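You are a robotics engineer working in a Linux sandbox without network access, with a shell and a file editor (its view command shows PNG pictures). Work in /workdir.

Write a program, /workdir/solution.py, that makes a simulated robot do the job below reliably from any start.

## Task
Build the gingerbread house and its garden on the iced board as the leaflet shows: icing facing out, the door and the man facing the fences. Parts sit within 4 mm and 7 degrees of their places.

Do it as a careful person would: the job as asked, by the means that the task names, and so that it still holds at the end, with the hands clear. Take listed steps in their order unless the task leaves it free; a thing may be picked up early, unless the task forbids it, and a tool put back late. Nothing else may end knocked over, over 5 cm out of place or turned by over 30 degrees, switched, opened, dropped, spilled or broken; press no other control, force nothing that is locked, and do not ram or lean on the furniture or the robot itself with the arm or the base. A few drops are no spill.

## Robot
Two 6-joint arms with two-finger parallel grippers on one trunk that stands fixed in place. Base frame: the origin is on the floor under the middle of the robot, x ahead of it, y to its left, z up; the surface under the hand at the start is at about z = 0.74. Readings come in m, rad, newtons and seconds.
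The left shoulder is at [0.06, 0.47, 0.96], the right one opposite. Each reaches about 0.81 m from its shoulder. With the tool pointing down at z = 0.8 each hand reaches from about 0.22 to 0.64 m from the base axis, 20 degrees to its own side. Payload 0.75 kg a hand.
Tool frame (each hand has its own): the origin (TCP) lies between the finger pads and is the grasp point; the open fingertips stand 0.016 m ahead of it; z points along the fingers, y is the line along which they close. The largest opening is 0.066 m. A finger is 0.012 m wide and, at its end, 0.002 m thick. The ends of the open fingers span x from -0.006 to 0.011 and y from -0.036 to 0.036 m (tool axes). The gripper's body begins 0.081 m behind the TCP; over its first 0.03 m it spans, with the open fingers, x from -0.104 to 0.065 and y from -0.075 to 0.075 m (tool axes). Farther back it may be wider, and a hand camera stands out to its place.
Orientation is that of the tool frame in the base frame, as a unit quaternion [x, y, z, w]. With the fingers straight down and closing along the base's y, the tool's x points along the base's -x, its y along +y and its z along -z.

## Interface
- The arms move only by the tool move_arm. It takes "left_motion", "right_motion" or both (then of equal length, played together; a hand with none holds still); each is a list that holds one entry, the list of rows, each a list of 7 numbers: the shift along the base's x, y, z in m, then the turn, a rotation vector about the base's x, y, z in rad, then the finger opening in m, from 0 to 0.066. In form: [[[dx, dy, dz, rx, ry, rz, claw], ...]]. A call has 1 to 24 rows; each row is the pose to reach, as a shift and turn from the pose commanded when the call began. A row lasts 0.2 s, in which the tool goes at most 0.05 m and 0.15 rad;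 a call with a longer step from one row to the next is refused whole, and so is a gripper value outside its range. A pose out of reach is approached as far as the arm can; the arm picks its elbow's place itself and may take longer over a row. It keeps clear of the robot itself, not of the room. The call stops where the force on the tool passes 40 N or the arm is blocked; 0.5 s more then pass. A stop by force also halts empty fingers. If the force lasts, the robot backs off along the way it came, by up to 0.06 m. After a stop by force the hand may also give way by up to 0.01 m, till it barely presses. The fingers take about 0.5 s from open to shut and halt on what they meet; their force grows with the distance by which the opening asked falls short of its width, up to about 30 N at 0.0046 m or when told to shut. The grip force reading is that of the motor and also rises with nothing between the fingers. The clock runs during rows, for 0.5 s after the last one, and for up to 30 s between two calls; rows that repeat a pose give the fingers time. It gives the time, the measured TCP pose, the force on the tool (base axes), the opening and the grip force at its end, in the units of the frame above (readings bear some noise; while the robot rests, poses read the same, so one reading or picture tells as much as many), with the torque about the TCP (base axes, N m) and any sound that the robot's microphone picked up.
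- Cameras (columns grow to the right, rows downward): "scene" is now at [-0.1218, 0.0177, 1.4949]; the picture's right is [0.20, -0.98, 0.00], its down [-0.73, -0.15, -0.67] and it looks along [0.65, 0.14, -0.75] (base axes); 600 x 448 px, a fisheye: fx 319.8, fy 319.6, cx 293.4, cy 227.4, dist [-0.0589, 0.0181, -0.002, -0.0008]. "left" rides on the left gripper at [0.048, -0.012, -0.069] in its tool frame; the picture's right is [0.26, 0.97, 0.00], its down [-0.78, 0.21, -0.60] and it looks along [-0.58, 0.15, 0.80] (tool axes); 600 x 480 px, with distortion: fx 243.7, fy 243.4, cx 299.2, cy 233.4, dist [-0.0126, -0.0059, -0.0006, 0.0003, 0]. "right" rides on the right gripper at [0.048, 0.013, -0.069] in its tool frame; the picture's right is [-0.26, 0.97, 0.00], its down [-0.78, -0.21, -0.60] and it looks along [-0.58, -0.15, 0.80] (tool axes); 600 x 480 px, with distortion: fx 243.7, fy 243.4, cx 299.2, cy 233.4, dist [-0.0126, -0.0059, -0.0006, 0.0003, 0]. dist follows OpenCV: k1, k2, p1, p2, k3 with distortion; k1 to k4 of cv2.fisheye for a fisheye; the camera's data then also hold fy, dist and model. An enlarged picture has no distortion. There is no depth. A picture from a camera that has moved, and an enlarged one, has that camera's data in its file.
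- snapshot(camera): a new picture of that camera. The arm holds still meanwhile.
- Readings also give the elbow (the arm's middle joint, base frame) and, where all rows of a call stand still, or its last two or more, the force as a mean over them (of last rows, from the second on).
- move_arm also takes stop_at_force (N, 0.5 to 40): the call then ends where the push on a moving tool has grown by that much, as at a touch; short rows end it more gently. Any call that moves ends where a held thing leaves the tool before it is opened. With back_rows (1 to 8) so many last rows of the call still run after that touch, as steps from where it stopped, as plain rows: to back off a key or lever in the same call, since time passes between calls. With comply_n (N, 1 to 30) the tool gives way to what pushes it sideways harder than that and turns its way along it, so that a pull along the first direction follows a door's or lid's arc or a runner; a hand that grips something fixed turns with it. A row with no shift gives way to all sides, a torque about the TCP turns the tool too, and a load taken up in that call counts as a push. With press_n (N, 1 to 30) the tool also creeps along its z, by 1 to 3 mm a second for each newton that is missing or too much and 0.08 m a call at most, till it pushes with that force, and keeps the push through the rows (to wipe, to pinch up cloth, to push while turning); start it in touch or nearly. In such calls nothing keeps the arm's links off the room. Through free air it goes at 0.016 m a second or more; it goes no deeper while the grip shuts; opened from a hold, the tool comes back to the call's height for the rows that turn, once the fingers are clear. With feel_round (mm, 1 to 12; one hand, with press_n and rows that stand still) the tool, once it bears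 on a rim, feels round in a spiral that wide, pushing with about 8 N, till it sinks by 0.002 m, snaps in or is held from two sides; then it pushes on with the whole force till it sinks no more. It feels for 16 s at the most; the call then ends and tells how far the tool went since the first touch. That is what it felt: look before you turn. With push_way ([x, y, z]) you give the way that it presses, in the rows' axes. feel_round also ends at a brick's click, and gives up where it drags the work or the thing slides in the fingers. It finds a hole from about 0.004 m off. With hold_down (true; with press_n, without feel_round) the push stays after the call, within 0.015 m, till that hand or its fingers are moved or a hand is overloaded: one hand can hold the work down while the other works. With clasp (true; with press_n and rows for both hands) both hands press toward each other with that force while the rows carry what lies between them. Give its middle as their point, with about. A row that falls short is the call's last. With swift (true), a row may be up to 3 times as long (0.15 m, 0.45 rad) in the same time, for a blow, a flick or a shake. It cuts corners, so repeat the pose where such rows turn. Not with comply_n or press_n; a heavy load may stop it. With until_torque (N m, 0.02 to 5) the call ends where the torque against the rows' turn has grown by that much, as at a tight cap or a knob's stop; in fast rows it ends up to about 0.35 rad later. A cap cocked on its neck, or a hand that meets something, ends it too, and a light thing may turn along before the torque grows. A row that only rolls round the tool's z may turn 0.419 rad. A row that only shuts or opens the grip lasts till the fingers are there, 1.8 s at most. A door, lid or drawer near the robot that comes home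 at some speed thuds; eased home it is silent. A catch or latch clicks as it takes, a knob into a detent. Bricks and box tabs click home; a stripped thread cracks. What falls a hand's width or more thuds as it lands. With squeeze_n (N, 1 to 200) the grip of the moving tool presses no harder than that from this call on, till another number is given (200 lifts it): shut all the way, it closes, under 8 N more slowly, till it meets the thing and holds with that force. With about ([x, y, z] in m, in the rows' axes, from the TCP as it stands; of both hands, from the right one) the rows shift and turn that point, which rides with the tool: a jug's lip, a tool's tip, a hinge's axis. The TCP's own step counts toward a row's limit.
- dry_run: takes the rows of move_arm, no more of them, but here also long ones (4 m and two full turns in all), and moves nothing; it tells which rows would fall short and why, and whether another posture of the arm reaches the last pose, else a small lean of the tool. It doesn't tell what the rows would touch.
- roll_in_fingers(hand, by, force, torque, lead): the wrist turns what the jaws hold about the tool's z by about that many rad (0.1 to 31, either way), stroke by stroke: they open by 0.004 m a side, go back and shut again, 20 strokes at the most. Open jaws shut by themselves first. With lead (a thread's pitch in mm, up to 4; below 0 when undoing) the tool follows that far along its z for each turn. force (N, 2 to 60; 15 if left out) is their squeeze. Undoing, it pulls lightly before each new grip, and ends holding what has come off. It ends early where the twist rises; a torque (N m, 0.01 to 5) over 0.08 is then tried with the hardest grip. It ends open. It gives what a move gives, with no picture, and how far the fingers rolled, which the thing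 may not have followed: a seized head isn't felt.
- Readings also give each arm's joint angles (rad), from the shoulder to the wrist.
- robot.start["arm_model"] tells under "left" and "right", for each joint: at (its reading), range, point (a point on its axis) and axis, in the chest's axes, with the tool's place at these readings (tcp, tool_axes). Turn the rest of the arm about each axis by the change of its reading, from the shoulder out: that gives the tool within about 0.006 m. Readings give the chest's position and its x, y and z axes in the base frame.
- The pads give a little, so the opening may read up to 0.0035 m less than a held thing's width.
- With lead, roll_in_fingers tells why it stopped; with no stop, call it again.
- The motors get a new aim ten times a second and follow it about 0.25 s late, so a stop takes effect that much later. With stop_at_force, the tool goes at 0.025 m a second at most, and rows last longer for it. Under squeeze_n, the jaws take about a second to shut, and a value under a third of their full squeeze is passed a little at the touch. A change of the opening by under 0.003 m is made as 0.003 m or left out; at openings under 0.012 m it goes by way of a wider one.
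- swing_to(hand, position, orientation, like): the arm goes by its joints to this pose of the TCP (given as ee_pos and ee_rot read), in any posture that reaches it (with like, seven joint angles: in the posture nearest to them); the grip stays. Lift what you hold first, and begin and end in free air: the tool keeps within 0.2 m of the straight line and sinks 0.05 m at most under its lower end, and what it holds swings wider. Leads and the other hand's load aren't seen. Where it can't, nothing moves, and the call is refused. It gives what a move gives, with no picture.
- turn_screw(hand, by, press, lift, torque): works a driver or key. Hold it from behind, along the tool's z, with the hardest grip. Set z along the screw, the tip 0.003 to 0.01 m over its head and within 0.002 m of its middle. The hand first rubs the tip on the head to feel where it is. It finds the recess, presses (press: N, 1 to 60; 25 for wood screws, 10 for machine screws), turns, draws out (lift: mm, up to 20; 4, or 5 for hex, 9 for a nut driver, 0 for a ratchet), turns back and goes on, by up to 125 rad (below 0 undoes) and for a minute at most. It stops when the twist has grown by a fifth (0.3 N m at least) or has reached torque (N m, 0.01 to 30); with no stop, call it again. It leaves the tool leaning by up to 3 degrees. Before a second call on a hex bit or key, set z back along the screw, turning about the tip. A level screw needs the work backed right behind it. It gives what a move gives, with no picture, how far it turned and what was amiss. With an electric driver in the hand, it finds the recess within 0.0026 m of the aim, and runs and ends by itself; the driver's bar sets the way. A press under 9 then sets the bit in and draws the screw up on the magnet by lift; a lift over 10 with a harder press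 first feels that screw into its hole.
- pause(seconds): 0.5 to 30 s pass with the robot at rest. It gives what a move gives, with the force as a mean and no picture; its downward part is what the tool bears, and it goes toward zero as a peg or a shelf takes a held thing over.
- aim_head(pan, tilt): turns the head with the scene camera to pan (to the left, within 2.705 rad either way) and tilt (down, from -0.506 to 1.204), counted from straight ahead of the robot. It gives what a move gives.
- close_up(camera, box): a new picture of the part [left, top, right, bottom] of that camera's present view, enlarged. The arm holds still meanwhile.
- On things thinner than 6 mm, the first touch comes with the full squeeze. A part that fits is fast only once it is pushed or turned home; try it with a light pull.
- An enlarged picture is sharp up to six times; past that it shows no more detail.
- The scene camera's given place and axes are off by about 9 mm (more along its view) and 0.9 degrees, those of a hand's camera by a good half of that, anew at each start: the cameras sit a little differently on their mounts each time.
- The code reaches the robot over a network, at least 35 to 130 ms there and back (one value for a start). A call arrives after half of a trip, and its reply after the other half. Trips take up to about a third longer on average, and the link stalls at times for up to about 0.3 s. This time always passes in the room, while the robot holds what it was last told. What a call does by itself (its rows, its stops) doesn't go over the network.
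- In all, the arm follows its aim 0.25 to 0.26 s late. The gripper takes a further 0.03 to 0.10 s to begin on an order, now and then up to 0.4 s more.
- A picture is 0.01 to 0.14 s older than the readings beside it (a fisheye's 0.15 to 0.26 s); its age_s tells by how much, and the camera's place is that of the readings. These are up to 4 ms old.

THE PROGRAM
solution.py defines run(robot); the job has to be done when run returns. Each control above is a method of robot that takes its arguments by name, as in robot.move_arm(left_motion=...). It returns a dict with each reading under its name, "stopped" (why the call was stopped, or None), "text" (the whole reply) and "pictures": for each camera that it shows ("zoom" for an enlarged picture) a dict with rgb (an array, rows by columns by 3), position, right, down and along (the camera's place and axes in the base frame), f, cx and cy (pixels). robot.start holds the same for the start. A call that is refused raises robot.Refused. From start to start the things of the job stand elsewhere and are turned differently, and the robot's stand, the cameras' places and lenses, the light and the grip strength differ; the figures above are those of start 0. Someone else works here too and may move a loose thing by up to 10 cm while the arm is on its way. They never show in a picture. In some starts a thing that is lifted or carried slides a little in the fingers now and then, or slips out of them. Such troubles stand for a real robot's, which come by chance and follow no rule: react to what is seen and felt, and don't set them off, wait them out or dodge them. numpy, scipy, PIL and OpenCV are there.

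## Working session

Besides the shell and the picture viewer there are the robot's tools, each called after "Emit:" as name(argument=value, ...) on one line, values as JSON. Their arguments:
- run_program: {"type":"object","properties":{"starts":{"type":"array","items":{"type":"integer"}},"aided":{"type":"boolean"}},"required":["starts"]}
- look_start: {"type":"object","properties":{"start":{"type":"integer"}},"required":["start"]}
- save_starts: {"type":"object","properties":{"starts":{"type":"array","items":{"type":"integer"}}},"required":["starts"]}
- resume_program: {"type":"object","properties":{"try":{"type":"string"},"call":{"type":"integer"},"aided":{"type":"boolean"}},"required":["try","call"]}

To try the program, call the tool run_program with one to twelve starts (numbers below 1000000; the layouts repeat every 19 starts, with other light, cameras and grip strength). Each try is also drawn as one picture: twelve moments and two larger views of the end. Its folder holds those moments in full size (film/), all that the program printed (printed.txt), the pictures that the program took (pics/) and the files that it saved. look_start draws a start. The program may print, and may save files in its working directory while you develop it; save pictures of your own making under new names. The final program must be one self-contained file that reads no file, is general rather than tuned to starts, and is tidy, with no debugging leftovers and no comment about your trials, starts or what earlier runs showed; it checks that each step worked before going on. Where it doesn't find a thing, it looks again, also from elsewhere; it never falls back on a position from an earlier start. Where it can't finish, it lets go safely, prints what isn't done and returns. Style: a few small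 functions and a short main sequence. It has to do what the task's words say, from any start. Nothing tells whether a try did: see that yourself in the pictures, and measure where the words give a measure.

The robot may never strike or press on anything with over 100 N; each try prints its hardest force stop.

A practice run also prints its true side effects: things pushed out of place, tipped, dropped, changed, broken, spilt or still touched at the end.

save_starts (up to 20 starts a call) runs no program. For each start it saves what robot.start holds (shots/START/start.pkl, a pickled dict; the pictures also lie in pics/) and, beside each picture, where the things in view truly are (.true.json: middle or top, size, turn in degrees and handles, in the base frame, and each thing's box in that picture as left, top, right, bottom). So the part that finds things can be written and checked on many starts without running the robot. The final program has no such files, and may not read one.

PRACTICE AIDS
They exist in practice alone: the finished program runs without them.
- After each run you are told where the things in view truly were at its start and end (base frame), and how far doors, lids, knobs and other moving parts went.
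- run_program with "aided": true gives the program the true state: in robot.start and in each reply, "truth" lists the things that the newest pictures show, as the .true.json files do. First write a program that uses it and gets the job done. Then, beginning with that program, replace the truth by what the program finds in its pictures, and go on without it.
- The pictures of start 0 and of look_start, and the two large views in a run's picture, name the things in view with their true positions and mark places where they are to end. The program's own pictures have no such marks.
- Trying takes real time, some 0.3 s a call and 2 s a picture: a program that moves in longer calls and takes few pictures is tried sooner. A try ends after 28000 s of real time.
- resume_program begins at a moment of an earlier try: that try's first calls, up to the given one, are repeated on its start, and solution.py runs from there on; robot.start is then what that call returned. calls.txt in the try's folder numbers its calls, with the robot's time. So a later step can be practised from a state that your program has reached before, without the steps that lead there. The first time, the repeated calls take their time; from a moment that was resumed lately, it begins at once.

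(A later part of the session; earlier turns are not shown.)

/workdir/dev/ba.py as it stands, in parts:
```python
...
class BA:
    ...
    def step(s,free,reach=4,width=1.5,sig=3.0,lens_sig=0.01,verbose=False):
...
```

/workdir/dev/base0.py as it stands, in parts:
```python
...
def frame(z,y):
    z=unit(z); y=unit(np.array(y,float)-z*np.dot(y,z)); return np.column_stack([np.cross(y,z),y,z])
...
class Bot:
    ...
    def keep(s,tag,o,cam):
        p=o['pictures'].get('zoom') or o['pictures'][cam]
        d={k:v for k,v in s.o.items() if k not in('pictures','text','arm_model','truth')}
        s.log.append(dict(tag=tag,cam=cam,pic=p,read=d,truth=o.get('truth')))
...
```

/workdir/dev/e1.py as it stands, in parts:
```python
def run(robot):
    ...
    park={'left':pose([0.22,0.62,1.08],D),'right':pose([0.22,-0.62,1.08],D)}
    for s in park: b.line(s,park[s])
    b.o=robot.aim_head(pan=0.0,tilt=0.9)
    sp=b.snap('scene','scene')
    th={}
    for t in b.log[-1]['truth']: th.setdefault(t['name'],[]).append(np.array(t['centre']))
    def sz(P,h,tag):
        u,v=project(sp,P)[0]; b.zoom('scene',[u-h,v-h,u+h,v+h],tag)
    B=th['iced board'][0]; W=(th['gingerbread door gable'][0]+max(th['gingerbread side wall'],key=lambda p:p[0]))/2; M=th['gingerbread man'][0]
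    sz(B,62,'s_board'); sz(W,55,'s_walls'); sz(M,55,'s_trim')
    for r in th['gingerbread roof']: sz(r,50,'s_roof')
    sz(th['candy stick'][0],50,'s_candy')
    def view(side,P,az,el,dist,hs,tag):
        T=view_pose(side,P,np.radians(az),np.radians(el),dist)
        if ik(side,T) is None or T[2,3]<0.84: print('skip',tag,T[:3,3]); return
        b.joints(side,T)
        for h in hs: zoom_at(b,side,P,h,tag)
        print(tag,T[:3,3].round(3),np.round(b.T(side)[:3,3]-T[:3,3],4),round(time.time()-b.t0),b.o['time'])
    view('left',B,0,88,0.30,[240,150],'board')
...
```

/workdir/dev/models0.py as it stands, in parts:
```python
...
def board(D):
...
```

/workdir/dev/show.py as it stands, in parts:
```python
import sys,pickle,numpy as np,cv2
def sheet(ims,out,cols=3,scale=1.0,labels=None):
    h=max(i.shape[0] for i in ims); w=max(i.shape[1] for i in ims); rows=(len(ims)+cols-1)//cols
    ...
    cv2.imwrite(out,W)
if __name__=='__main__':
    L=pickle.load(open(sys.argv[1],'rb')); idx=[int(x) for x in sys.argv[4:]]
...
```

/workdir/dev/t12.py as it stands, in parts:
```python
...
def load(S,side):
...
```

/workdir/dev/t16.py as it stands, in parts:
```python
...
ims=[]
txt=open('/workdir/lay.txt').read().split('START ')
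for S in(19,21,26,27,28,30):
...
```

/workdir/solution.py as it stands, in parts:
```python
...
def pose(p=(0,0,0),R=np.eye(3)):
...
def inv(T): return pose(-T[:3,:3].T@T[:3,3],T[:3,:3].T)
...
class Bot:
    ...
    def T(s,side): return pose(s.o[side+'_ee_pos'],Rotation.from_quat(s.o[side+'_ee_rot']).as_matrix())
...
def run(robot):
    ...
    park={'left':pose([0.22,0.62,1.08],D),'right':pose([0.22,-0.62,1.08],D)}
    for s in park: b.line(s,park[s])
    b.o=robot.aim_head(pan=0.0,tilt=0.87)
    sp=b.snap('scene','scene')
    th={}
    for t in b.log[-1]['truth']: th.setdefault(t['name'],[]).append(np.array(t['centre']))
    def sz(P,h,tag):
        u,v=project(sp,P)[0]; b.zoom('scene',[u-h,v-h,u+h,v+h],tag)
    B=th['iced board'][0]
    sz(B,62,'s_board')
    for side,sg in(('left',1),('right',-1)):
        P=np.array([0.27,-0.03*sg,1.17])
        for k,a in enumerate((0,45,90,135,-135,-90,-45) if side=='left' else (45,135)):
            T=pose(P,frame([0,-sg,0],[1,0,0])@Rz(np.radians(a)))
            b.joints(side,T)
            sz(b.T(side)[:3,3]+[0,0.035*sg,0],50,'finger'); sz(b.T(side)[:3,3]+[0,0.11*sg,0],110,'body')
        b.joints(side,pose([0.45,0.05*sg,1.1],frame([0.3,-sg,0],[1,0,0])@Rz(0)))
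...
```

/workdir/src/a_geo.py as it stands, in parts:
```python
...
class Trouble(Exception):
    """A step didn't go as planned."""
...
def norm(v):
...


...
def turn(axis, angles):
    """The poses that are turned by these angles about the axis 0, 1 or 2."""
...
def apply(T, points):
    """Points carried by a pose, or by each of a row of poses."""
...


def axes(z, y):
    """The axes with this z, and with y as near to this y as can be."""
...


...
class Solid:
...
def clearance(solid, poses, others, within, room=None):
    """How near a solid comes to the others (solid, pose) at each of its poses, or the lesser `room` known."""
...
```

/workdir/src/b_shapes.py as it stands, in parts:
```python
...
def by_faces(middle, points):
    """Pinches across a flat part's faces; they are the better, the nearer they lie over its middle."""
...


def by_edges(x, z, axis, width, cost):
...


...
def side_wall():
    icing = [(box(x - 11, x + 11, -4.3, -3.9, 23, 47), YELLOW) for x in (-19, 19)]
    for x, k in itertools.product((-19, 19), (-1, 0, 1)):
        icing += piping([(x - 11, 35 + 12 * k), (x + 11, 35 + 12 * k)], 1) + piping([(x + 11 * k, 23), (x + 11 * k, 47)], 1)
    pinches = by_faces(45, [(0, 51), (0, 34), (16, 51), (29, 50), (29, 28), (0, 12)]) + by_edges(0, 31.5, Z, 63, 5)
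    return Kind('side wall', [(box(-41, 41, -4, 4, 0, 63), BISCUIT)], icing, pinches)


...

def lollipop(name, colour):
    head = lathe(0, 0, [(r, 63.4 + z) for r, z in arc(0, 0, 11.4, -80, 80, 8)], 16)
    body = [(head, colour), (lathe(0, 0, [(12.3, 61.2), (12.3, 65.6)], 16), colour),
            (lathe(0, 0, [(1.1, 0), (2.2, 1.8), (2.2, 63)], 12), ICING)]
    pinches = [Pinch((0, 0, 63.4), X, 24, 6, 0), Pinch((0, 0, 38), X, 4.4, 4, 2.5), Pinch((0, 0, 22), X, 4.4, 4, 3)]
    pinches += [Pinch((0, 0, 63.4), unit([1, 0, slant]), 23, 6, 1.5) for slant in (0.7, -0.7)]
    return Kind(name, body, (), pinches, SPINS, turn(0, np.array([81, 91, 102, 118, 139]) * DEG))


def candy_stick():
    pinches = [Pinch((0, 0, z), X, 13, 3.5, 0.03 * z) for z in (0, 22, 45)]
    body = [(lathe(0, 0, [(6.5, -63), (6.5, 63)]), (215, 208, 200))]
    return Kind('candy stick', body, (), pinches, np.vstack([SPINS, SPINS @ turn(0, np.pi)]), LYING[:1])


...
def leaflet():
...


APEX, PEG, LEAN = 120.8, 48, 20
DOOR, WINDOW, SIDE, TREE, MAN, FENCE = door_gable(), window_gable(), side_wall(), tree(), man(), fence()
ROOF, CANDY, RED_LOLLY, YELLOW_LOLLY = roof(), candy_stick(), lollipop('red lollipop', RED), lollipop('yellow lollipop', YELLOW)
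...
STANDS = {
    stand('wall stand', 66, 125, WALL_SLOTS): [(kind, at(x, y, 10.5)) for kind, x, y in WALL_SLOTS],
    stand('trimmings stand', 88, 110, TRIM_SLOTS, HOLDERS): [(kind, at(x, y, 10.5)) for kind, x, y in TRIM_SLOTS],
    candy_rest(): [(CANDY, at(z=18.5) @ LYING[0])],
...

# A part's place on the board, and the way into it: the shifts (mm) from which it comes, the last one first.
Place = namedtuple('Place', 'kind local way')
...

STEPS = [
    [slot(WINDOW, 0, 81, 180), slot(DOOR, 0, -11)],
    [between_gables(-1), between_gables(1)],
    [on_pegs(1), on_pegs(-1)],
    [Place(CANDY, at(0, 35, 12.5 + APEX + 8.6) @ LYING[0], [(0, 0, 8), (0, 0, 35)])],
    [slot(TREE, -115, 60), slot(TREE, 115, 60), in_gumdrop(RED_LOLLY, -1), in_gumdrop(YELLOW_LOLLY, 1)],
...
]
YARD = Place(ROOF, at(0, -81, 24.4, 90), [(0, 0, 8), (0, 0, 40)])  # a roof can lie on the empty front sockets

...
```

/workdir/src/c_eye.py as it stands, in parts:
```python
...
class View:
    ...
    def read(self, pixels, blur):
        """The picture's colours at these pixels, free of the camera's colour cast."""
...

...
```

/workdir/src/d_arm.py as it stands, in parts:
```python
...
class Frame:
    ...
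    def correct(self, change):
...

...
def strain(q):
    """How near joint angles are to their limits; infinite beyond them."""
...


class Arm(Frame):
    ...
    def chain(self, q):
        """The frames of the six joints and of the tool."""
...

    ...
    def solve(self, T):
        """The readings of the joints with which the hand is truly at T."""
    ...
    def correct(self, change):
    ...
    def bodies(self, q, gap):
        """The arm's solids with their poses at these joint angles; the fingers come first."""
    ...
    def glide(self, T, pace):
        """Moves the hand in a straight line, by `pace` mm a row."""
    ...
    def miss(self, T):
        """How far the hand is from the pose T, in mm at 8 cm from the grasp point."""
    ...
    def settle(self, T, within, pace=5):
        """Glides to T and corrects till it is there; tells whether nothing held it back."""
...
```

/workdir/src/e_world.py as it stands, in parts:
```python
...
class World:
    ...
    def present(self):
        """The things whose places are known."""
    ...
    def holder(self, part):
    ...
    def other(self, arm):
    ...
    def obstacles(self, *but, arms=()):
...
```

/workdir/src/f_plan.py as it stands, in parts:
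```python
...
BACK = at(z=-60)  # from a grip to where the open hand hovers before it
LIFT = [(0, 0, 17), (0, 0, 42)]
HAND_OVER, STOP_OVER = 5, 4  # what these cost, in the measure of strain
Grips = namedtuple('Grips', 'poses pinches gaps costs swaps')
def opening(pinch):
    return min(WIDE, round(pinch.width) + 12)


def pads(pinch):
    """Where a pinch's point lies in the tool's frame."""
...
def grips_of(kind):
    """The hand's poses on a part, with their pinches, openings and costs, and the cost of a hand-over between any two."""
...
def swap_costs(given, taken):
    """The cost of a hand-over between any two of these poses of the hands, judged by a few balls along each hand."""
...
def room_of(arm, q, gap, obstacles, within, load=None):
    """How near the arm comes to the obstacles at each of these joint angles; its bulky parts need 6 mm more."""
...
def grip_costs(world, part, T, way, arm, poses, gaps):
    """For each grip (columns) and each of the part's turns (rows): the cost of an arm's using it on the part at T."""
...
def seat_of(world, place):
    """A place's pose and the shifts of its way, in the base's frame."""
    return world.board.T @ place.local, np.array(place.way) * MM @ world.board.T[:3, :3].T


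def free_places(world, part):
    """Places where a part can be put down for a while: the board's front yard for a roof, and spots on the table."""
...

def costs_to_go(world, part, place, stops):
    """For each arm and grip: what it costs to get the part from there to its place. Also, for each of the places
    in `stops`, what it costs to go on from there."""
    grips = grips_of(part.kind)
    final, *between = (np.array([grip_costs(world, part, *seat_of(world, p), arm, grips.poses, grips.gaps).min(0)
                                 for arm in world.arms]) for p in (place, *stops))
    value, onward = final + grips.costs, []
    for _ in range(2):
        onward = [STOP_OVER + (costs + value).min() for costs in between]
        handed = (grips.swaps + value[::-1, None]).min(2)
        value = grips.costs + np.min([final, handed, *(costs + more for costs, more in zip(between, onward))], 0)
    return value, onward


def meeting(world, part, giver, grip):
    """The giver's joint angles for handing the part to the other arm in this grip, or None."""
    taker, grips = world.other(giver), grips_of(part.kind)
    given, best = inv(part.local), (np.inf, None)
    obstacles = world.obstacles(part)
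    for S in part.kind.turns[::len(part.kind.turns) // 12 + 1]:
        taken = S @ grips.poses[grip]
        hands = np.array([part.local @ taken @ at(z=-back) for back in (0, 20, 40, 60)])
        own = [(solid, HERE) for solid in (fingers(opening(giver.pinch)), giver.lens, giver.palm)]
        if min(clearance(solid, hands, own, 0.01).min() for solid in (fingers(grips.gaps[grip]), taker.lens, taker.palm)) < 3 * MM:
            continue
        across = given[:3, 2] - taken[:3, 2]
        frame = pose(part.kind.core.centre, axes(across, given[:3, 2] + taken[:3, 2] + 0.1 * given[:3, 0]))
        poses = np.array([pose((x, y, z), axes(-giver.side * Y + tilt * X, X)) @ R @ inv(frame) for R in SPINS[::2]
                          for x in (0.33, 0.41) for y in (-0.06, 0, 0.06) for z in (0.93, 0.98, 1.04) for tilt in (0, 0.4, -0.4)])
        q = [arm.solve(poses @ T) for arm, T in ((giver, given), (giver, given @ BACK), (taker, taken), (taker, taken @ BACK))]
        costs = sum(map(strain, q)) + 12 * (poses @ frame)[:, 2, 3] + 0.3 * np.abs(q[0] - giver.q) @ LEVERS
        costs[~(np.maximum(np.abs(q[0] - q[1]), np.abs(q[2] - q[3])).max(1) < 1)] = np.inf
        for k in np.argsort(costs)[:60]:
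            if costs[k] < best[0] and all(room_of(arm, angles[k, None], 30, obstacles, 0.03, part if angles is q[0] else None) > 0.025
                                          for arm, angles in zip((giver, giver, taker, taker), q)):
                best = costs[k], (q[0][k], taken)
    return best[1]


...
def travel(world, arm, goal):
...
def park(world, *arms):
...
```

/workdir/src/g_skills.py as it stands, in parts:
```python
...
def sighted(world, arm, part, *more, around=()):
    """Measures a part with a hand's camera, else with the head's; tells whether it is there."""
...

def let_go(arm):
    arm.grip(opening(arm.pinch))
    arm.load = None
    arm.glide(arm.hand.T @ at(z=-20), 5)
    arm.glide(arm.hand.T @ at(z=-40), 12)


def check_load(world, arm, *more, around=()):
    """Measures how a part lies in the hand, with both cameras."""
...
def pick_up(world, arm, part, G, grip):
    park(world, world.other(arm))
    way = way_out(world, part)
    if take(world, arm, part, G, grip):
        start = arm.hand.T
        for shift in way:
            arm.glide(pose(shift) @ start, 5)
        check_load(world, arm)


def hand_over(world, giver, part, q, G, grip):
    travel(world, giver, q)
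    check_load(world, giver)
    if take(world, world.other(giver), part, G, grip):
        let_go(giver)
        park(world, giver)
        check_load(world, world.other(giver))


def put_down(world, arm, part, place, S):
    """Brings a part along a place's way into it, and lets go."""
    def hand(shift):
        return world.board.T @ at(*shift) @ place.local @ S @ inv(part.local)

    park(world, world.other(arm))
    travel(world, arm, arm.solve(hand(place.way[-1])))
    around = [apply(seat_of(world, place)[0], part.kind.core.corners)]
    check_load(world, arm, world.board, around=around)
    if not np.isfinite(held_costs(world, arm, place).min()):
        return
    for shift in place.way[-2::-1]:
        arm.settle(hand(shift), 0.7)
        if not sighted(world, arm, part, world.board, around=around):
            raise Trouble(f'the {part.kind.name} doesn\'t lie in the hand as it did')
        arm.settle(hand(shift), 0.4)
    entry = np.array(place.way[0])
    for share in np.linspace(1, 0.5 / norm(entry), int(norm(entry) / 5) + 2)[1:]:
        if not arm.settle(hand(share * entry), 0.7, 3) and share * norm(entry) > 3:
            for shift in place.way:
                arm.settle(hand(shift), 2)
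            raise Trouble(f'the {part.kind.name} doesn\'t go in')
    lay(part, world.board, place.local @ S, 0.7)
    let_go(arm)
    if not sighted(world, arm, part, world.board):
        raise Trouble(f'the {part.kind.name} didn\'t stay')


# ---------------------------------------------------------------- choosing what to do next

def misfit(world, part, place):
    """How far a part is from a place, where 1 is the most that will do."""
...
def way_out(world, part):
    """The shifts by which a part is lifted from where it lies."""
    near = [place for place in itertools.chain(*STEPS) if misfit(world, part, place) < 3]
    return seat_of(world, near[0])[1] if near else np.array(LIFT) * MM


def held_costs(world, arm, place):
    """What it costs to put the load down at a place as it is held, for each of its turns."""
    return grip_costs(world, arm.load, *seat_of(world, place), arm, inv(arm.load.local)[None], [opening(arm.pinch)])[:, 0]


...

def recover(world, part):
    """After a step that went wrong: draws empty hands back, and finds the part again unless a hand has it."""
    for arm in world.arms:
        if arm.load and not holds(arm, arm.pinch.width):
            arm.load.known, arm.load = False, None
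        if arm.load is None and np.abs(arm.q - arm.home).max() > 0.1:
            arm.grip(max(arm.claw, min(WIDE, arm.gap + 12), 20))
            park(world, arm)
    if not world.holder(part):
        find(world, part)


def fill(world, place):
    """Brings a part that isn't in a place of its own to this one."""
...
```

View /workdir/start0/pics/000_scene.png

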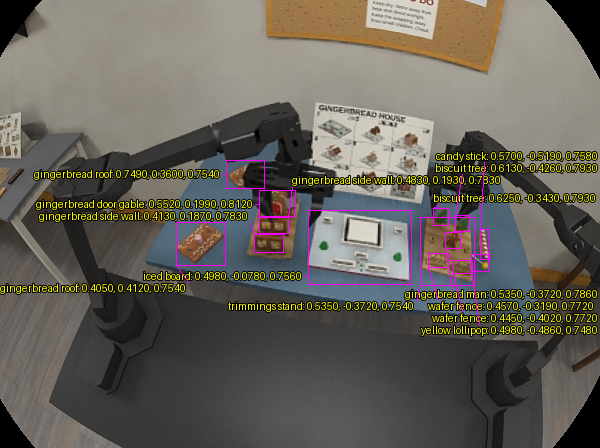

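```bash
cd /workdir; mkdir -p old; mv dev/ba*.pkl dev/t[0-9]*.py dev/o[12].txt old/ 2>/dev/null; cp solution.py old/explore_solution.py
cat > dev/build.py <<'EOF'
import glob,sys
src=''.join(open(f).read() for f in sorted(glob.glob('/workdir/src/?_*.py')))
extra=''.join('\n\n'+open('/workdir/dev/'+f).read() for f in sys.argv[1:] if f.endswith('.py'))
extra+=''.join('\n'+f for f in sys.argv[1:] if not f.endswith('.py'))+'\n'
open('/workdir/solution.py','w').write(src+(extra if sys.argv[1:] else ''))
print(len(src.splitlines()),'lines')
EOF
cat > dev/lib.py <<'EOF'
import glob,sys,time,pickle,re,json,os
for _f in sorted(glob.glob('/workdir/src/?_*.py')): exec(compile(open(_f).read(),_f,'exec'))
sys.path.insert(0,'/workdir/dev')
from show import sheet
np.set_printoptions(precision=2,suppress=True,linewidth=170)
EOF
cat > dev/mock.py <<'EOF'
exec(open('/workdir/dev/lib.py').read())
def layouts():
    L={}
    for line in open('/workdir/lay.txt'):
        if line.startswith('START'): cur=L.setdefault(int(line.split()[1]),[]); continue
        m=re.match(r'\s+([a-z ]+?)\s+(\[.*?\]) (\[.*?\]) (\S+) (\S+) ',line)
        cur.append((m[1],np.array(eval(m[2])),float(m[4]),float(m[5])))
    return L
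LAY=layouts()
class R:
    class Refused(Exception): pass
def mock_world(k):
    r=R(); r.start=pickle.load(open(f'/workdir/shots/{k}/start.pkl','rb'))
    w=World(r); w.scene.put(None,at(-120,0,1490),0)
    for s in w.stands: s.known=False
    roofs=[t for t in w.loose if t.kind is ROOF]
    for name,c,yaw,tilt in LAY[k]:
        flat=pose([*c[:2],TABLE])@at(yaw=yaw)
        if name=='iced board':
            w.board.put(None,flat,0); w.leaflet.put(None,flat@at(0,220),0)
            w.table=Solid([(box(c[0]/MM-200,c[0]/MM+520,c[1]/MM-650,c[1]/MM+650,715,740),CLOTH)])
        if name=='wall stand': w.stands[0].put(None,flat,0)
        if name=='gingerbread door gable' and not w.stands[0].known: w.stands[0].put(None,flat@at(0,-35),0)
        if name=='gingerbread man' and not w.stands[1].known: w.stands[1].put(None,flat,0)
        if name=='trimmings stand': w.stands[1].put(None,flat,0)
        if name=='candy stick': w.stands[2].put(None,flat,0)
        if name=='gingerbread roof': roofs.pop().put(None,flat,0)
        if 'lollipop' in name:
            t=next(t for t in w.loose if t.kind.name==name)
            t.put(None,pose(c)@at(yaw=yaw)@turn(0,tilt*DEG)@pose(-t.kind.core.centre),0)
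    for a in w.arms: a.q=a.home.copy(); a.correct(0)
    return w
ROWS=[0]
def _drive(self,path,wait):
    ROWS[0]+=len(path)+wait+2.5
    self.q=np.array(path[-1]); self.correct(0)
def _grip(self,gap):
    ROWS[0]+=7; self.claw=gap; self.gap=gap if gap else self._w
Arm.drive=_drive; Arm.grip=_grip
LOOKS=[0]
def look(*a,**k): LOOKS[0]+=1; return True
def find(w,t):
    if not t.known: raise SystemExit
_take=take
def take(w,arm,part,G,grip):
    arm._w=grips_of(part.kind).pinches[grip].width; arm.gap=grips_of(part.kind).gaps[grip]
    return _take(w,arm,part,G,grip)
_plan=plan
def describe(step):
    f,arm,part=step[:3]; s=f'{f.__name__[:4]}:{arm.name[0]}'
    if f.__name__ in('pick_up','hand_over'):
        p=grips_of(part.kind).pinches[step[-1]]; G=step[-2]; s+=f'({p.point[0]:.0f},{p.point[2]:.0f},w{p.width:.0f} z{np.round((part.T@G)[2,2],1) if f.__name__=="pick_up" else ""})'
    else: s+=('' if any(step[3] is p for p in itertools.chain(*STEPS)) else 'YARD' if step[3] is YARD else 'TABLE')+f'(z{(w.board.T@step[3].local@step[4]@inv(part.local))[2,2]:.1f})'
    return s
def plan(w,part,place):
    t=time.time(); step=_plan(w,part,place); print(describe(step)+f'[{time.time()-t:.1f}s]',end=' ',flush=True); return step
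if __name__=='__main__':
  for k in map(int,sys.argv[1:]):
    w=mock_world(k); t0=time.time(); ROWS[0]=LOOKS[0]=0
    print('== layout',k,'unknown:',[t.kind.name for t in w.things if not t.known])
    for place in itertools.chain(*STEPS):
        if not any(t.known and t.kind is place.kind and all(misfit(w,t,o)>1 for o in itertools.chain(*STEPS)) for t in w.things): continue
        print(' ',place.kind.name,end=': ')
        try: fill(w,place)
        except Trouble as e: print('FAILED',e); break
        print()
    print('  time %.0f s, sim %.0f s, looks %d'%(time.time()-t0,ROWS[0]*0.2,LOOKS[0]))
EOF
timeout 500 python dev/mock.py 0 2>&1 | tail -40
```

```text
== layout 0 unknown: []
  window gable: pick:l(0,100,w8 z-0.7)[0.3s] hand:l(-24,76,w8 z)[0.2s] hand:r(24,76,w8 z)[0.3s] hand:l(0,100,w8 z)[0.2s] put_:r(z-0.5)[0.0s] 
  door gable: pick:l(0,100,w8 z-0.5)[0.4s] put_:l(z-0.5)[0.0s] 
  side wall: no grip gets the side wall to its place
no grip gets the side wall to its place
no grip gets the side wall to its place
no grip gets the side wall to its place
no grip gets the side wall to its place
no grip gets the side wall to its place
no grip gets the side wall to its place
no grip gets the side wall to its place
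no grip gets the side wall to its place
no grip gets the side wall to its place
no grip gets the side wall to its place
no grip gets the side wall to its place
no grip gets the side wall to its place
no grip gets the side wall to its place
no grip gets the side wall to its place
no grip gets the side wall to its place
FAILED the side wall doesn't get to its place
  time 21 s, sim 143 s, looks 34
```

```bash
cd /workdir; cat > dev/t1.py <<'EOF'
__name__='x'
exec(open('/workdir/dev/mock.py').read())
w=mock_world(0)
places=list(itertools.chain(*STEPS))
for p in places[:2]:
    part=next(t for t in w.things if t.kind is p.kind); lay(part,w.board,p.local,0.7)
part=next(t for t in w.things if t.kind is SIDE); g=grips_of(SIDE); print(len(g.poses))
for p in places[2:4]:
    for arm in w.arms:
        c=grip_costs(w,part,*seat_of(w,p),arm,g.poses,g.gaps); print('final',arm.name,np.isfinite(c).sum(),c.min())
for part in [t for t in w.things if t.kind is SIDE]:
  for arm in w.arms:
    c=grip_costs(w,part,part.T,way_out(w,part),arm,g.poses,g.gaps); print('pick',arm.name,np.isfinite(c).sum(),c.min())
print(w.lenses['scene'].keys())
EOF
timeout 500 python dev/t1.py 2>&1 | tail -40
```

```text
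336
final left 0 inf
final right 0 inf
final left 0 inf
final right 10 0.41536585701951484
pick left 101 0.0
pick right 0 inf
pick left 86 0.0
pick right 0 inf
dict_keys(['position', 'right', 'down', 'along', 'f', 'cx', 'cy', 'fy', 'dist', 'model', 'age_s', 'rgb'])
```

```bash
cd /workdir; cat >> dev/t1.py <<'EOF'
part=next(t for t in w.things if t.kind is SIDE)
T,way=seat_of(w,places[2]); arm=w.arms[0]
hands=T@g.poses
for i in range(len(hands)):
    H=hands[i]
    if H[2,2]>-0.6 or g.pinches[i].point[2]<50: continue
    stops=np.array([H,H@BACK,pose(way[-1])@H,H@at(z=-25),*(pose(s)@H for s in way[:-1])])
    q=arm.solve(stops)
    if not np.isfinite(strain(q[0])): continue
    obs=w.obstacles(part); names=['g','trunk']+[t.kind.name for t in w.present() if t is not part]
    out=[]
    for b,(solid,poses) in zip('FLPAU',arm.bodies(q,g.gaps[i])):
        for n,o in zip(names,obs):
            r=clearance(solid,poses,[o],0.012)
            if r.min()<0.007: out.append((b,n,np.round(r/MM).astype(int).tolist()))
    print(g.pinches[i].point,np.round(H[:3,2],2),np.round(H[:3,0],1),strain(q).max().round(1),out)
EOF
timeout 500 python dev/t1.py 2>&1 | tail -n +11 | head -30
```

```text
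(16, 0, 51) [ 0.71  0.   -0.71] [0.7 0.  0.7] 2.4 [('F', 'door gable', [-9, 0, 11, -6, -7, -7]), ('P', 'door gable', [3, 12, 12, 12, 9, 12]), ('U', 'trunk', [-57, -50, -49, -54, -56, -54])]
(16, 0, 51) [ 0.71  0.   -0.71] [-0.7 -0.  -0.7] 2.5 [('F', 'door gable', [-9, 0, 12, -6, -7, -6]), ('P', 'door gable', [1, 12, 12, 12, 10, 12]), ('U', 'trunk', [-57, -50, -50, -54, -56, -54])]
(29, 0, 50) [ 0.71  0.   -0.71] [0.7 0.  0.7] 1.8 [('F', 'door gable', [-4, 11, 12, -4, -6, -7]), ('U', 'trunk', [-55, -49, -48, -53, -54, -52])]
(29, 0, 50) [ 0.71  0.   -0.71] [-0.7 -0.  -0.7] 1.9 [('F', 'door gable', [-5, 12, 12, -4, -6, -7]), ('U', 'trunk', [-56, -49, -48, -53, -54, -53])]
```

```bash
cd /workdir; cat > dev/t2.py <<'EOF'
__name__='x'
exec(open('/workdir/dev/mock.py').read())
places=list(itertools.chain(*STEPS))
print('   ',' '.join('%-9s'%p.kind.name[:9] for p in places))
for k in (0,1,2,4,7,8,9,10,12,13,15):
    w=mock_world(k); used=[]; out=[]
    for p in places:
        part=next(t for t in w.things if t.kind is p.kind and t not in used); used.append(part); g=grips_of(p.kind)
        c=[(grip_costs(w,part,*seat_of(w,p),arm,g.poses,g.gaps)+g.costs).min() for arm in w.arms]
        out.append('%4.1f/%-4.1f'%tuple(c)); lay(part,w.board,p.local,0.7)
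    print('%2d '%k,' '.join(out).replace('inf',' - '),np.round(w.board.T[:2,3],2))
EOF
timeout 500 python dev/t2.py 2>&1 | tail -30
```

```text
    window ga door gabl side wall side wall roof      roof      candy sti tree      tree      red lolli yellow lo man       fence     fence    
 0   9.8/1.2   1.3/0.1    - / -     - /0.8   6.6/0.0   0.6/0.4    - /1.6   1.4/ -     - /0.3   0.1/0.4    - /0.0    - /0.8   0.7/1.3    - /0.2  [ 0.5  -0.08]
 1   2.2/0.7   0.4/0.0    - / -     - /0.7   4.6/0.0   0.1/0.4   2.7/1.6   0.4/ -     - /0.1   0.0/0.5   2.0/0.0   1.5/0.8   0.3/1.8    - /0.2  [ 0.46 -0.04]
 2   9.1/0.0   1.4/0.0    - /0.5    - /0.1    - /0.0   0.8/0.0    - /0.8   0.9/1.4    - /0.0   0.1/0.0    - /0.0    - /0.8   1.0/0.3    - /0.4  [ 0.43 -0.15]
 4   0.9/1.9   0.1/0.3   0.9/ -     - / -    0.8/0.1   0.0/ -    1.7/2.3   0.1/ -     - /0.4   0.0/1.5   0.6/0.0   0.8/1.3   0.2/5.7   3.1/0.2  [0.46 0.03]
 7   7.6/2.7   0.4/0.3    - / -     - / -    4.5/0.1   0.1/3.9   2.3/2.1   0.7/ -     - /0.6   0.0/1.2   1.5/0.0   1.2/1.1   0.3/4.6   5.2/0.2  [ 0.5  -0.01]
 8   0.1/0.4   0.0/0.0   0.2/ -     - /0.8   0.2/0.0   0.0/0.9   1.2/1.9   0.0/ -     - /0.0   0.0/0.9   0.3/0.0   0.8/1.0   0.4/4.8   1.0/0.2  [0.39 0.03]
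 9  11.1/7.6   1.5/0.4    - / -     - / -    6.2/0.1   0.6/2.9   4.6/2.0   2.2/ -     - /1.0   0.1/1.1    - /0.0   2.3/1.0   0.7/4.3    - /0.2  [ 0.53 -0.04]
10   9.1/0.3   1.2/0.0    - /3.7    - /0.2   7.5/0.0   0.7/0.0    - /1.2   1.1/ -     - /0.0   0.1/0.1    - /0.0    - /0.8   0.8/0.6    - /0.3  [ 0.46 -0.11]
12   1.9/0.0   0.6/0.0    - /0.6    - /0.1   5.0/0.0   0.2/0.0    - /0.8   0.3/1.3    - /0.0   0.0/0.0    - /0.0    - /0.8   0.5/0.3    - /0.4  [ 0.39 -0.11]
13   0.7/0.5   0.1/0.0   0.9/ -     - /0.8   1.1/0.0   0.0/0.5   1.8/1.7   0.1/ -     - /0.0   0.0/0.6   0.7/0.0   0.9/0.9   0.2/3.3   4.3/0.2  [ 0.43 -0.01]
15   2.0/0.1   0.4/0.0    - / -     - /0.2   4.8/0.0   0.1/0.0   4.1/1.2   0.3/ -     - /0.0   0.0/0.1   4.0/0.0   2.1/0.8   0.3/0.6    - /0.4  [ 0.43 -0.08]
```

```bash
cd /workdir; ls pics | head -50; ls runs/003_start0/pics | head -40
```

```text
m.png
m2.png
sheet0.png
sheet1.png
000_left.json
000_left.png
000_right.json
000_right.png
000_scene.json
000_scene.png
003_scene.json
003_scene.png
004_zoom.json
004_zoom.png
005_zoom.json
005_zoom.png
006_zoom.json
006_zoom.png
007_zoom.json
007_zoom.png
008_zoom.json
008_zoom.png
009_zoom.json
009_zoom.png
010_zoom.json
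010_zoom.png
011_zoom.json
011_zoom.png
012_zoom.json
012_zoom.png
013_zoom.json
013_zoom.png
014_zoom.json
014_zoom.png
015_zoom.json
015_zoom.png
016_zoom.json
016_zoom.png
017_zoom.json
017_zoom.png
```

```bash
cd /workdir; timeout 60 python -c "
import cv2,glob
fs=sorted(glob.glob('runs/003_start0/pics/*_zoom.png'))[:12]
import sys; sys.path.insert(0,'dev')
from show import sheet
sheet([cv2.imread(f)[...,::-1] for f in fs],'pics/m.png',4,0.4,[f[-12:-9] for f in fs])
"
```

```text
(no output)
```

View /workdir/pics/m.png

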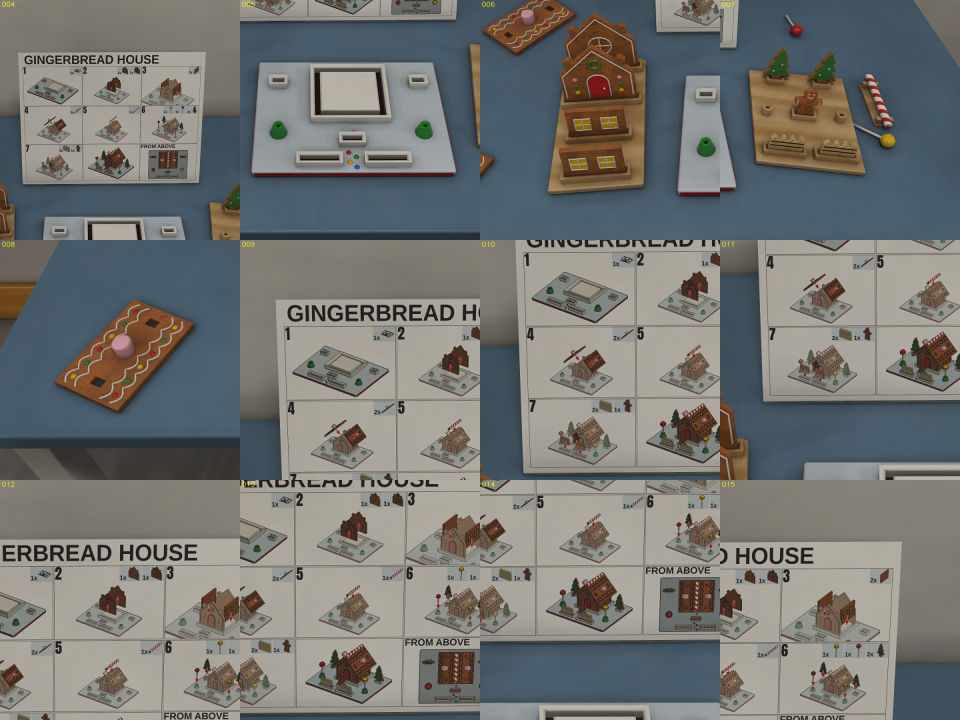

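```bash
cd /workdir; cat > dev/t3.py <<'EOF'
__name__='x'
exec(open('/workdir/dev/mock.py').read())
places=list(itertools.chain(*STEPS))
LOWER[2]=float(sys.argv[1])
for k in (0,1,4,7,9,10,15):
    w=mock_world(k)
    for p in places[:2]:
        part=next(t for t in w.things if t.kind is p.kind); lay(part,w.board,p.local,0.7)
    part=next(t for t in w.things if t.kind is SIDE)
    for p in places[2:4]:
        T,way=seat_of(w,p); res=[]
        for arm in w.arms:
            best=None
            for lam in sorted(range(-30,31,2),key=abs):
                cand=[(x,z,th,s) for x in range(-36,37,6) for z in (50,58) for th in range(-70,71,5) for s in (1,-1)]
                # hand as it is with the wall upright, but leaning by lam about the pinch
                H=np.array([T@at(x,0,z+2)@turn(0,lam*DEG)@pose(R=axes(-Z,s*Y))@turn(1,th*DEG)@inv(pads(Pinch(0,0,0,5,0))) for x,z,th,s in cand])
                q=arm.solve(H); ok=np.flatnonzero(np.isfinite(strain(q)))
                if not len(ok): continue
                room=room_of(arm,q[ok],13,w.obstacles(part),0.006)
                if room.max()>0.0015:
                    i=ok[room.argmax()]; best=(lam,cand[i],round(room.max()/MM,1),np.round(q[i],2).tolist()); break
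            res.append(best)
        print(k,np.round(T[:2,3],3),'L',res[0],'R',res[1])
EOF
timeout 550 python dev/t3.py 0.5 2>&1 | tail -30
```

```text
0 [ 0.53 -0.03] L (10, (0, 58, -30, -1), np.float64(1.5), [0.9, 1.13, 0.58, -0.36, 1.0, 1.07]) R (0, (-24, 58, -30, -1), np.float64(1.6), [0.84, 1.11, 0.6, -0.43, 1.1, 0.98])
0 [ 0.53 -0.13] L None R (0, (-24, 50, 10, 1), np.float64(6.0), [0.61, 1.13, 0.52, 0.1, 1.64, 0.61])
1 [0.5  0.01] L (0, (-24, 58, -25, -1), np.float64(6.0), [0.89, 1.11, 0.57, -0.36, 1.2, 0.98]) R (-2, (-30, 58, -30, -1), np.float64(5.5), [0.91, 1.15, 0.53, -0.43, 1.14, 1.04])
1 [ 0.5  -0.09] L None R (0, (-24, 50, 10, 1), np.float64(6.0), [0.69, 1.07, 0.64, 0.11, 1.57, 0.69])
4 [0.5  0.08] L (0, (-24, 50, -20, -1), np.float64(6.0), [0.78, 0.89, 1.02, -0.29, 1.0, 0.91]) R (-28, (-24, 58, -25, -1), np.float64(1.8), [0.89, 1.13, 0.62, -0.09, 0.76, 1.04])
4 [ 0.5  -0.02] L (-8, (30, 58, -30, 1), np.float64(3.5), [0.91, 1.11, 0.61, -0.39, 1.02, 1.08]) R (0, (6, 58, -15, 1), np.float64(6.0), [0.85, 1.1, 0.55, -0.2, 1.32, 0.89])
7 [0.53 0.04] L (0, (-24, 58, -25, -1), np.float64(6.0), [0.8, 1.09, 0.61, -0.34, 1.15, 0.9]) R (-26, (-24, 58, -25, -1), np.float64(2.1), [0.81, 1.14, 0.58, -0.04, 0.8, 0.93])
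7 [ 0.53 -0.06] L None R (0, (6, 58, -15, 1), np.float64(6.0), [0.77, 1.1, 0.56, -0.19, 1.3, 0.8])
9 [0.57 0.01] L (10, (-6, 58, -30, -1), np.float64(4.9), [0.81, 1.13, 0.58, -0.32, 0.97, 0.97]) R (-26, (-24, 58, -25, -1), np.float64(2.1), [0.73, 1.15, 0.57, 0.02, 0.81, 0.82])
9 [ 0.57 -0.09] L None R (0, (12, 58, -20, 1), np.float64(6.0), [0.7, 1.06, 0.66, -0.24, 1.16, 0.76])
10 [ 0.5  -0.06] L (12, (0, 58, -30, -1), np.float64(2.0), [0.98, 1.15, 0.54, -0.38, 1.02, 1.16]) R (0, (-24, 50, -20, -1), np.float64(6.0), [0.81, 0.94, 0.92, -0.29, 1.06, 0.92])
10 [ 0.5  -0.16] L None R (0, (-24, 50, -20, -1), np.float64(6.0), [0.57, 0.97, 0.86, 0.18, 1.61, -2.6])
15 [ 0.46 -0.03] L (0, (-30, 58, -30, -1), np.float64(3.8), [0.99, 1.14, 0.54, -0.47, 1.19, 1.1]) R (0, (-24, 50, -20, -1), np.float64(6.0), [0.89, 0.96, 0.89, -0.3, 1.09, 1.01])
15 [ 0.46 -0.13] L None R (0, (-24, 50, -20, -1), np.float64(6.0), [0.65, 0.93, 0.94, 0.21, 1.55, -2.52])
```

```bash
cd /workdir; timeout 100 python - <<'EOF'
import re,pickle
s=pickle.load(open('shots/0/start.pkl','rb'))
print([ (j['range']) for j in s['arm_model']['left']['joints']] if 'joints' in s['arm_model']['left'] else s['arm_model']['left'])
def sub(f,a,b,n=1):
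    t=open('src/'+f).read(); assert t.count(a)>=1,(f,a); open('src/'+f,'w').write(t.replace(a,b) if n==0 else t.replace(a,b,n))
sub('b_shapes.py',"pinches = by_faces(45, [(0, 51), (0, 34), (16, 51), (29, 50), (29, 28), (0, 12)]) + by_edges(0, 31.5, Z, 63, 5)",
 "pinches = by_faces(45, [(0, 50), (0, 34), (10, 56), (21, 56), (31, 55), (31, 28), (0, 12)]) + by_edges(0, 31.5, Z, 63, 5)")
t=open('src/b_shapes.py').read()
a=t.index("# A part's place on the board"); b=t.index("STEPS = [")
t=t[:a]+'''# A part's place on the board, and the way into it: the shifts (mm) through which it comes, from the one at which
# it is let go back to the first. lean is how it is held there, and cost what that costs.
Place = namedtuple('Place', 'kind local way lean cost', defaults=(HERE, 0))


def straight(way, depth):
    return np.outer([0.5, depth + 3, depth + 28], way)


def slot(kind, x, y, yaw=0):
    return Place(kind, at(x, y, 12.5, yaw), straight(Z, 14))


def between_gables(side):
    return Place(SIDE, at(side * 51, 35, 12.5, side * 90), straight(Z, 15) + np.outer([0, 0, side * 22], X))


def on_pegs(side):
    local = at(0, 35, 12.5 + APEX) @ turn(1, side * 45 * DEG) @ at(side * PEG)
    return Place(ROOF, local, straight(local[:3, 2], 12))


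def in_gumdrop(kind, side):
    return Place(kind, at(side * 112, -40, 13), straight(Z, 18))


def leanings(place):
    """The ways to fill a place. A side wall that the hand can't reach upright is set into its groove leaning
    outward; the opened fingers then push it upright, and it slides home."""
    yield place
    for angle in (6, 11, 16) if place.kind is SIDE else ():
        rise, out = 0.62 * angle, -56 * np.sin(angle * DEG) * place.local[:3, 1]
        way = place.way + out - np.outer([0, rise, rise], Z)
        yield place._replace(way=way, lean=at(z=56 + rise) @ turn(0, angle * DEG) @ at(z=-56), cost=1 + angle / 6)


'''+t[b:]
t=t.replace("[(0, 0, 8), (0, 0, 35)])]","straight(Z, 5))]").replace("[(0, 0, 8), (0, 0, 40)])  #","straight(Z, 5))  #")
open('src/b_shapes.py','w').write(t)
sub('f_plan.py',"round(pinch.width) + 12)","round(pinch.width) + 9)")
sub('f_plan.py',"LIFT = [(0, 0, 17), (0, 0, 42)]\n","")
sub('f_plan.py','''    """A place's pose and the shifts of its way, in the base's frame."""
    return world.board.T @ place.local, np.array(place.way) * MM''','''    """The pose in which a part is held at a place and the shifts of its way, in the base's frame."""
    return world.board.T @ place.local @ place.lean, place.way * MM''')
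t=open('src/f_plan.py').read()
a=t.index("def costs_to_go"); b=t.index("def meeting")
t=t[:a]+'''def costs_to_go(world, part, goals, stops):
    """For each arm and grip: what it costs to get the part from there to one of the goals. Also the stops, each
    with the cost of going on from it."""
    def stances(place):
        return np.array([grip_costs(world, part, *seat_of(world, place), arm, grips.poses, grips.gaps).min(0) for arm in world.arms])

    grips = grips_of(part.kind)
    final, between = np.min([stances(goal) + goal.cost for goal in goals], 0), [stances(stop) for stop in stops]
    value = final + grips.costs
    for _ in range(2):
        stops = [stop._replace(cost=STOP_OVER + (costs + value).min()) for stop, costs in zip(stops, between)]
        handed = (grips.swaps + value[::-1, None]).min(2)
        value = grips.costs + np.min([final, handed, *(costs + stop.cost for costs, stop in zip(between, stops))], 0)
    return value, stops


'''+t[b:]
open('src/f_plan.py','w').write(t)
t=open('src/g_skills.py').read()
a=t.index("def put_down"); b=t.index("# ---------------------------------------------------------------- choosing")
t=t[:a]+'''def put_down(world, arm, part, place, S):
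    """Brings a part along a place's way into it, and lets go."""
    def hand(shift):
        return world.board.T @ at(*shift) @ place.local @ place.lean @ S @ inv(part.local)

    end, entry, hover = place.way
    park(world, world.other(arm))
    travel(world, arm, arm.solve(hand(hover)))
    around = [apply(seat_of(world, place)[0], part.kind.core.corners)]
    check_load(world, arm, world.board, around=around)
    if not np.isfinite(held_costs(world, arm, [place]).min()):
        return
    arm.settle(hand(entry), 0.7)
    if not sighted(world, arm, part, world.board, around=around):
        raise Trouble(f'the {part.kind.name} doesn\\'t lie in the hand as it did')
    arm.settle(hand(entry), 0.4)
    for shift in np.linspace(entry, end, int(norm(entry - end) / 5) + 2)[1:]:
        if not arm.settle(hand(shift), 0.7, 3) and norm(shift - end) > 3:
            arm.settle(hand(entry), 2)
            arm.settle(hand(hover), 2)
            raise Trouble(f'the {part.kind.name} doesn\\'t go in')
    last = hand((0, 0, 0))
    lay(part, world.board, place.local @ S, 0.7)
    let_go(arm, last)
    if not sighted(world, arm, part, world.board):
        raise Trouble(f'the {part.kind.name} didn\\'t stay')


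'''+t[b:]
t=t.replace('''def let_go(arm):
    arm.grip(opening(arm.pinch))
    arm.load = None
''','''def let_go(arm, last):
    """Opens the hand, moves it to its last pose at the part, and draws it back."""
    arm.grip(opening(arm.pinch))
    arm.load = None
    if arm.miss(last) > 4:
        arm.glide(last, 3)
''').replace("let_go(giver)","let_go(giver, giver.hand.T)")
t=t.replace("for shift in way:\n            arm.glide(pose(shift)","for shift in way[1:]:\n            arm.glide(pose(shift)")
t=t.replace("np.array(LIFT) * MM","straight(Z, 14) * MM")
a=t.index("def held_costs"); b=t.index("def recover")
t=t[:a]+'''def held_costs(world, arm, places):
    """What it costs to put the load down as it is held, at each of these places (rows) in each of its turns."""
    grip = inv(arm.load.local)[None], [opening(arm.pinch)]
    return np.array([grip_costs(world, arm.load, *seat_of(world, place), arm, *grip)[:, 0] + place.cost for place in places])


def plan_pick(world, part, value):
    grips = grips_of(part.kind)
    costs = np.array([grip_costs(world, part, part.T, way_out(world, part), arm, grips.poses, grips.gaps) for arm in world.arms])
    total = costs + value[:, None]
    if np.isfinite(total.min()):
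        arm, turned, grip = np.unravel_index(total.argmin(), total.shape)
        return pick_up, world.arms[arm], part, part.kind.turns[turned] @ grips.poses[grip], grip


def plan_put(world, arm, places, limit):
    costs = held_costs(world, arm, places)
    where, turned = np.unravel_index(costs.argmin(), costs.shape)
    return (put_down, arm, arm.load, places[where], arm.load.kind.turns[turned]) if costs.min() < limit else None


def plan_carry(world, arm, places, value):
    part, grips, limit = arm.load, grips_of(arm.load.kind), held_costs(world, arm, places).min()
    handed = value[world.arms.index(world.other(arm))] + swap_costs(part.kind.turns @ inv(part.local), grips.poses).min(0)
    for grip in np.argsort(handed)[:25]:
        if handed[grip] < limit and (found := meeting(world, part, arm, grip)):
            return hand_over, arm, part, *found, grip
    return plan_put(world, arm, places, np.inf)


def plan(world, part, place):
    """The next step (a function and its arguments) that brings a part nearer to its place."""
    arm, goals, stops = world.holder(part), list(leanings(place)), []
    if arm and (step := plan_put(world, arm, goals, 2 * HAND_OVER)):
        return step
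    for more in free_places(world, part):
        value, stops = costs_to_go(world, part, goals, stops + more)
        if step := plan_carry(world, arm, goals + stops, value) if arm else plan_pick(world, part, value):
            return step
    raise Trouble(f'no grip gets the {part.kind.name} to its place')


'''+t[b:]
open('src/g_skills.py','w').write(t)
t=open('dev/mock.py').read()
t=t.replace("""('' if any(step[3] is p for p in itertools.chain(*STEPS)) else 'YARD' if step[3] is YARD else 'TABLE')""","""('%.0f'%(np.arccos(step[3].lean[2,2])/DEG) if any(step[3].local is p.local for p in itertools.chain(*STEPS)) else 'YARD' if step[3].local is YARD.local else 'TABLE')""")
t=t.replace("""s+=f'({p.point[0]:.0f},{p.point[2]:.0f},w{p.width:.0f} z{np.round((part.T@G)[2,2],1) if f.__name__=="pick_up" else ""})'""","""s+=f'({p.point[0]:.0f},{p.point[2]:.0f},w{p.width:.0f})'""")
t=t.replace("describe(step)+f'[{time.time()-t:.1f}s]'","describe(step)+(f'[{time.time()-t:.0f}s]' if time.time()-t>3 else '')")
t=t.replace("print(' ',place.kind.name,end=': ')","print(place.kind.name[:6].upper(),end=' ')").replace("        print()\n","")
open('dev/mock.py','w').write(t)
EOF
(timeout 550 python dev/mock.py 0 9 > /tmp/a.txt 2>&1 &  timeout 550 python dev/mock.py 7 8 > /tmp/b.txt 2>&1; wait); cat /tmp/a.txt /tmp/b.txt | uniq | cut -c1-1500
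```

```text
{'at': [1.05174, 0.24731, 0.0, 1.2151, -0.00035, 1.69629, 1.04859], 'range': [[-3.05433, 3.05433], [-1.81514, 1.22173], [0.0, 0.0], [0.03491, 3.10669], [-3.05433, 3.05433], [-1.8326, 2.19911], [-3.05433, 3.05433]], 'point': [[0.06, 0.47, -0.048], [0.06, 0.47, 0.0], [0.06, 0.47, 0.0], [0.1251, 0.3561, 0.2763], [0.2237, 0.1835, 0.2979], [0.273, 0.0971, 0.3087], [0.2722, 0.0987, 0.204]], 'axis': [[0.0, 0.0, -1.0], [0.8683, 0.496, 0.0], [0.0, 0.0, 0.0], [0.8683, 0.496, 0.0], [-0.4931, 0.8632, -0.1082], [0.8683, 0.4961, 0.0003], [0.0083, -0.0151, 0.9999]], 'slides': [False, False, False, False, False, False, False], 'tcp': [0.2714, 0.1001, 0.109], 'tool_axes': [[-1.0, 0.0023, 0.0075], [0.0024, 0.9999, 0.015], [-0.0075, 0.0151, -0.9999]]}
== layout 0 unknown: []
WINDOW pick:l(0,100,w8) hand:l(-24,76,w8) hand:r(24,76,w8) hand:l(0,100,w8) put_:r0(z-0.5) DOOR G pick:l(0,100,w8) put_:l0(z-0.5) SIDE W pick:l(-10,56,w8) put_:l16(z-0.9) SIDE W pick:l(-31,55,w8) hand:l(21,56,w8) no way for the right arm
hand:l(21,56,w8) no way for the right arm
FAILED the side wall doesn't get to its place
  time 13 s, sim 192 s, looks 76
== layout 9 unknown: []
WINDOW pick:l(-37,90,w13) hand:l(-40,54,w8) hand:r(37,90,w13) put_:l0(z-0.7) DOOR G pick:l(0,100,w8) put_:l0(z-0.5) SIDE W pick:l(-10,56,w8) put_:l16(z-0.9) SIDE W pick:l(-31,55,w8) hand:l(10,56,w8) no way for the right arm
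hand:l(10,56,w8) no way for the right arm
FAILED the side wall doesn't get to its place
  time 11 s, sim 164 s, looks 70
== layout 7 unknown: []
WINDOW pick:l(0,100,w8) hand:l(-24,76,w8) hand:r(37,90,w13) put_:l0(z-0.7) DOOR G pick:l(0,76,w8) put_:l0(z-0.7) SIDE W pick:l(-10,56,w8) put_:l11(z-0.9) SIDE W pick:l(-31,55,w8) hand:l(21,56,w8) no way for the right arm
hand:l(21,56,w8) no way for the right arm
FAILED the side wall doesn't get to its place
  time 12 s, sim 161 s, looks 70
== layout 8 unknown: []
WINDOW pick:l(0,76,w8) put_:l0(z-1.0) DOOR G pick:l(0,76,w8) put_:l0(z-1.0) SIDE W pick:l(0,50,w8) put_:l0(z-1.0) SIDE W pick:l(31,55,w8) put_:l0(z-0.9) no way for the left arm
put_:l0(z-0.9) no way for the left arm
FAILED the side wall doesn't get to its place
  time 10 s, sim 108 s, looks 28
```

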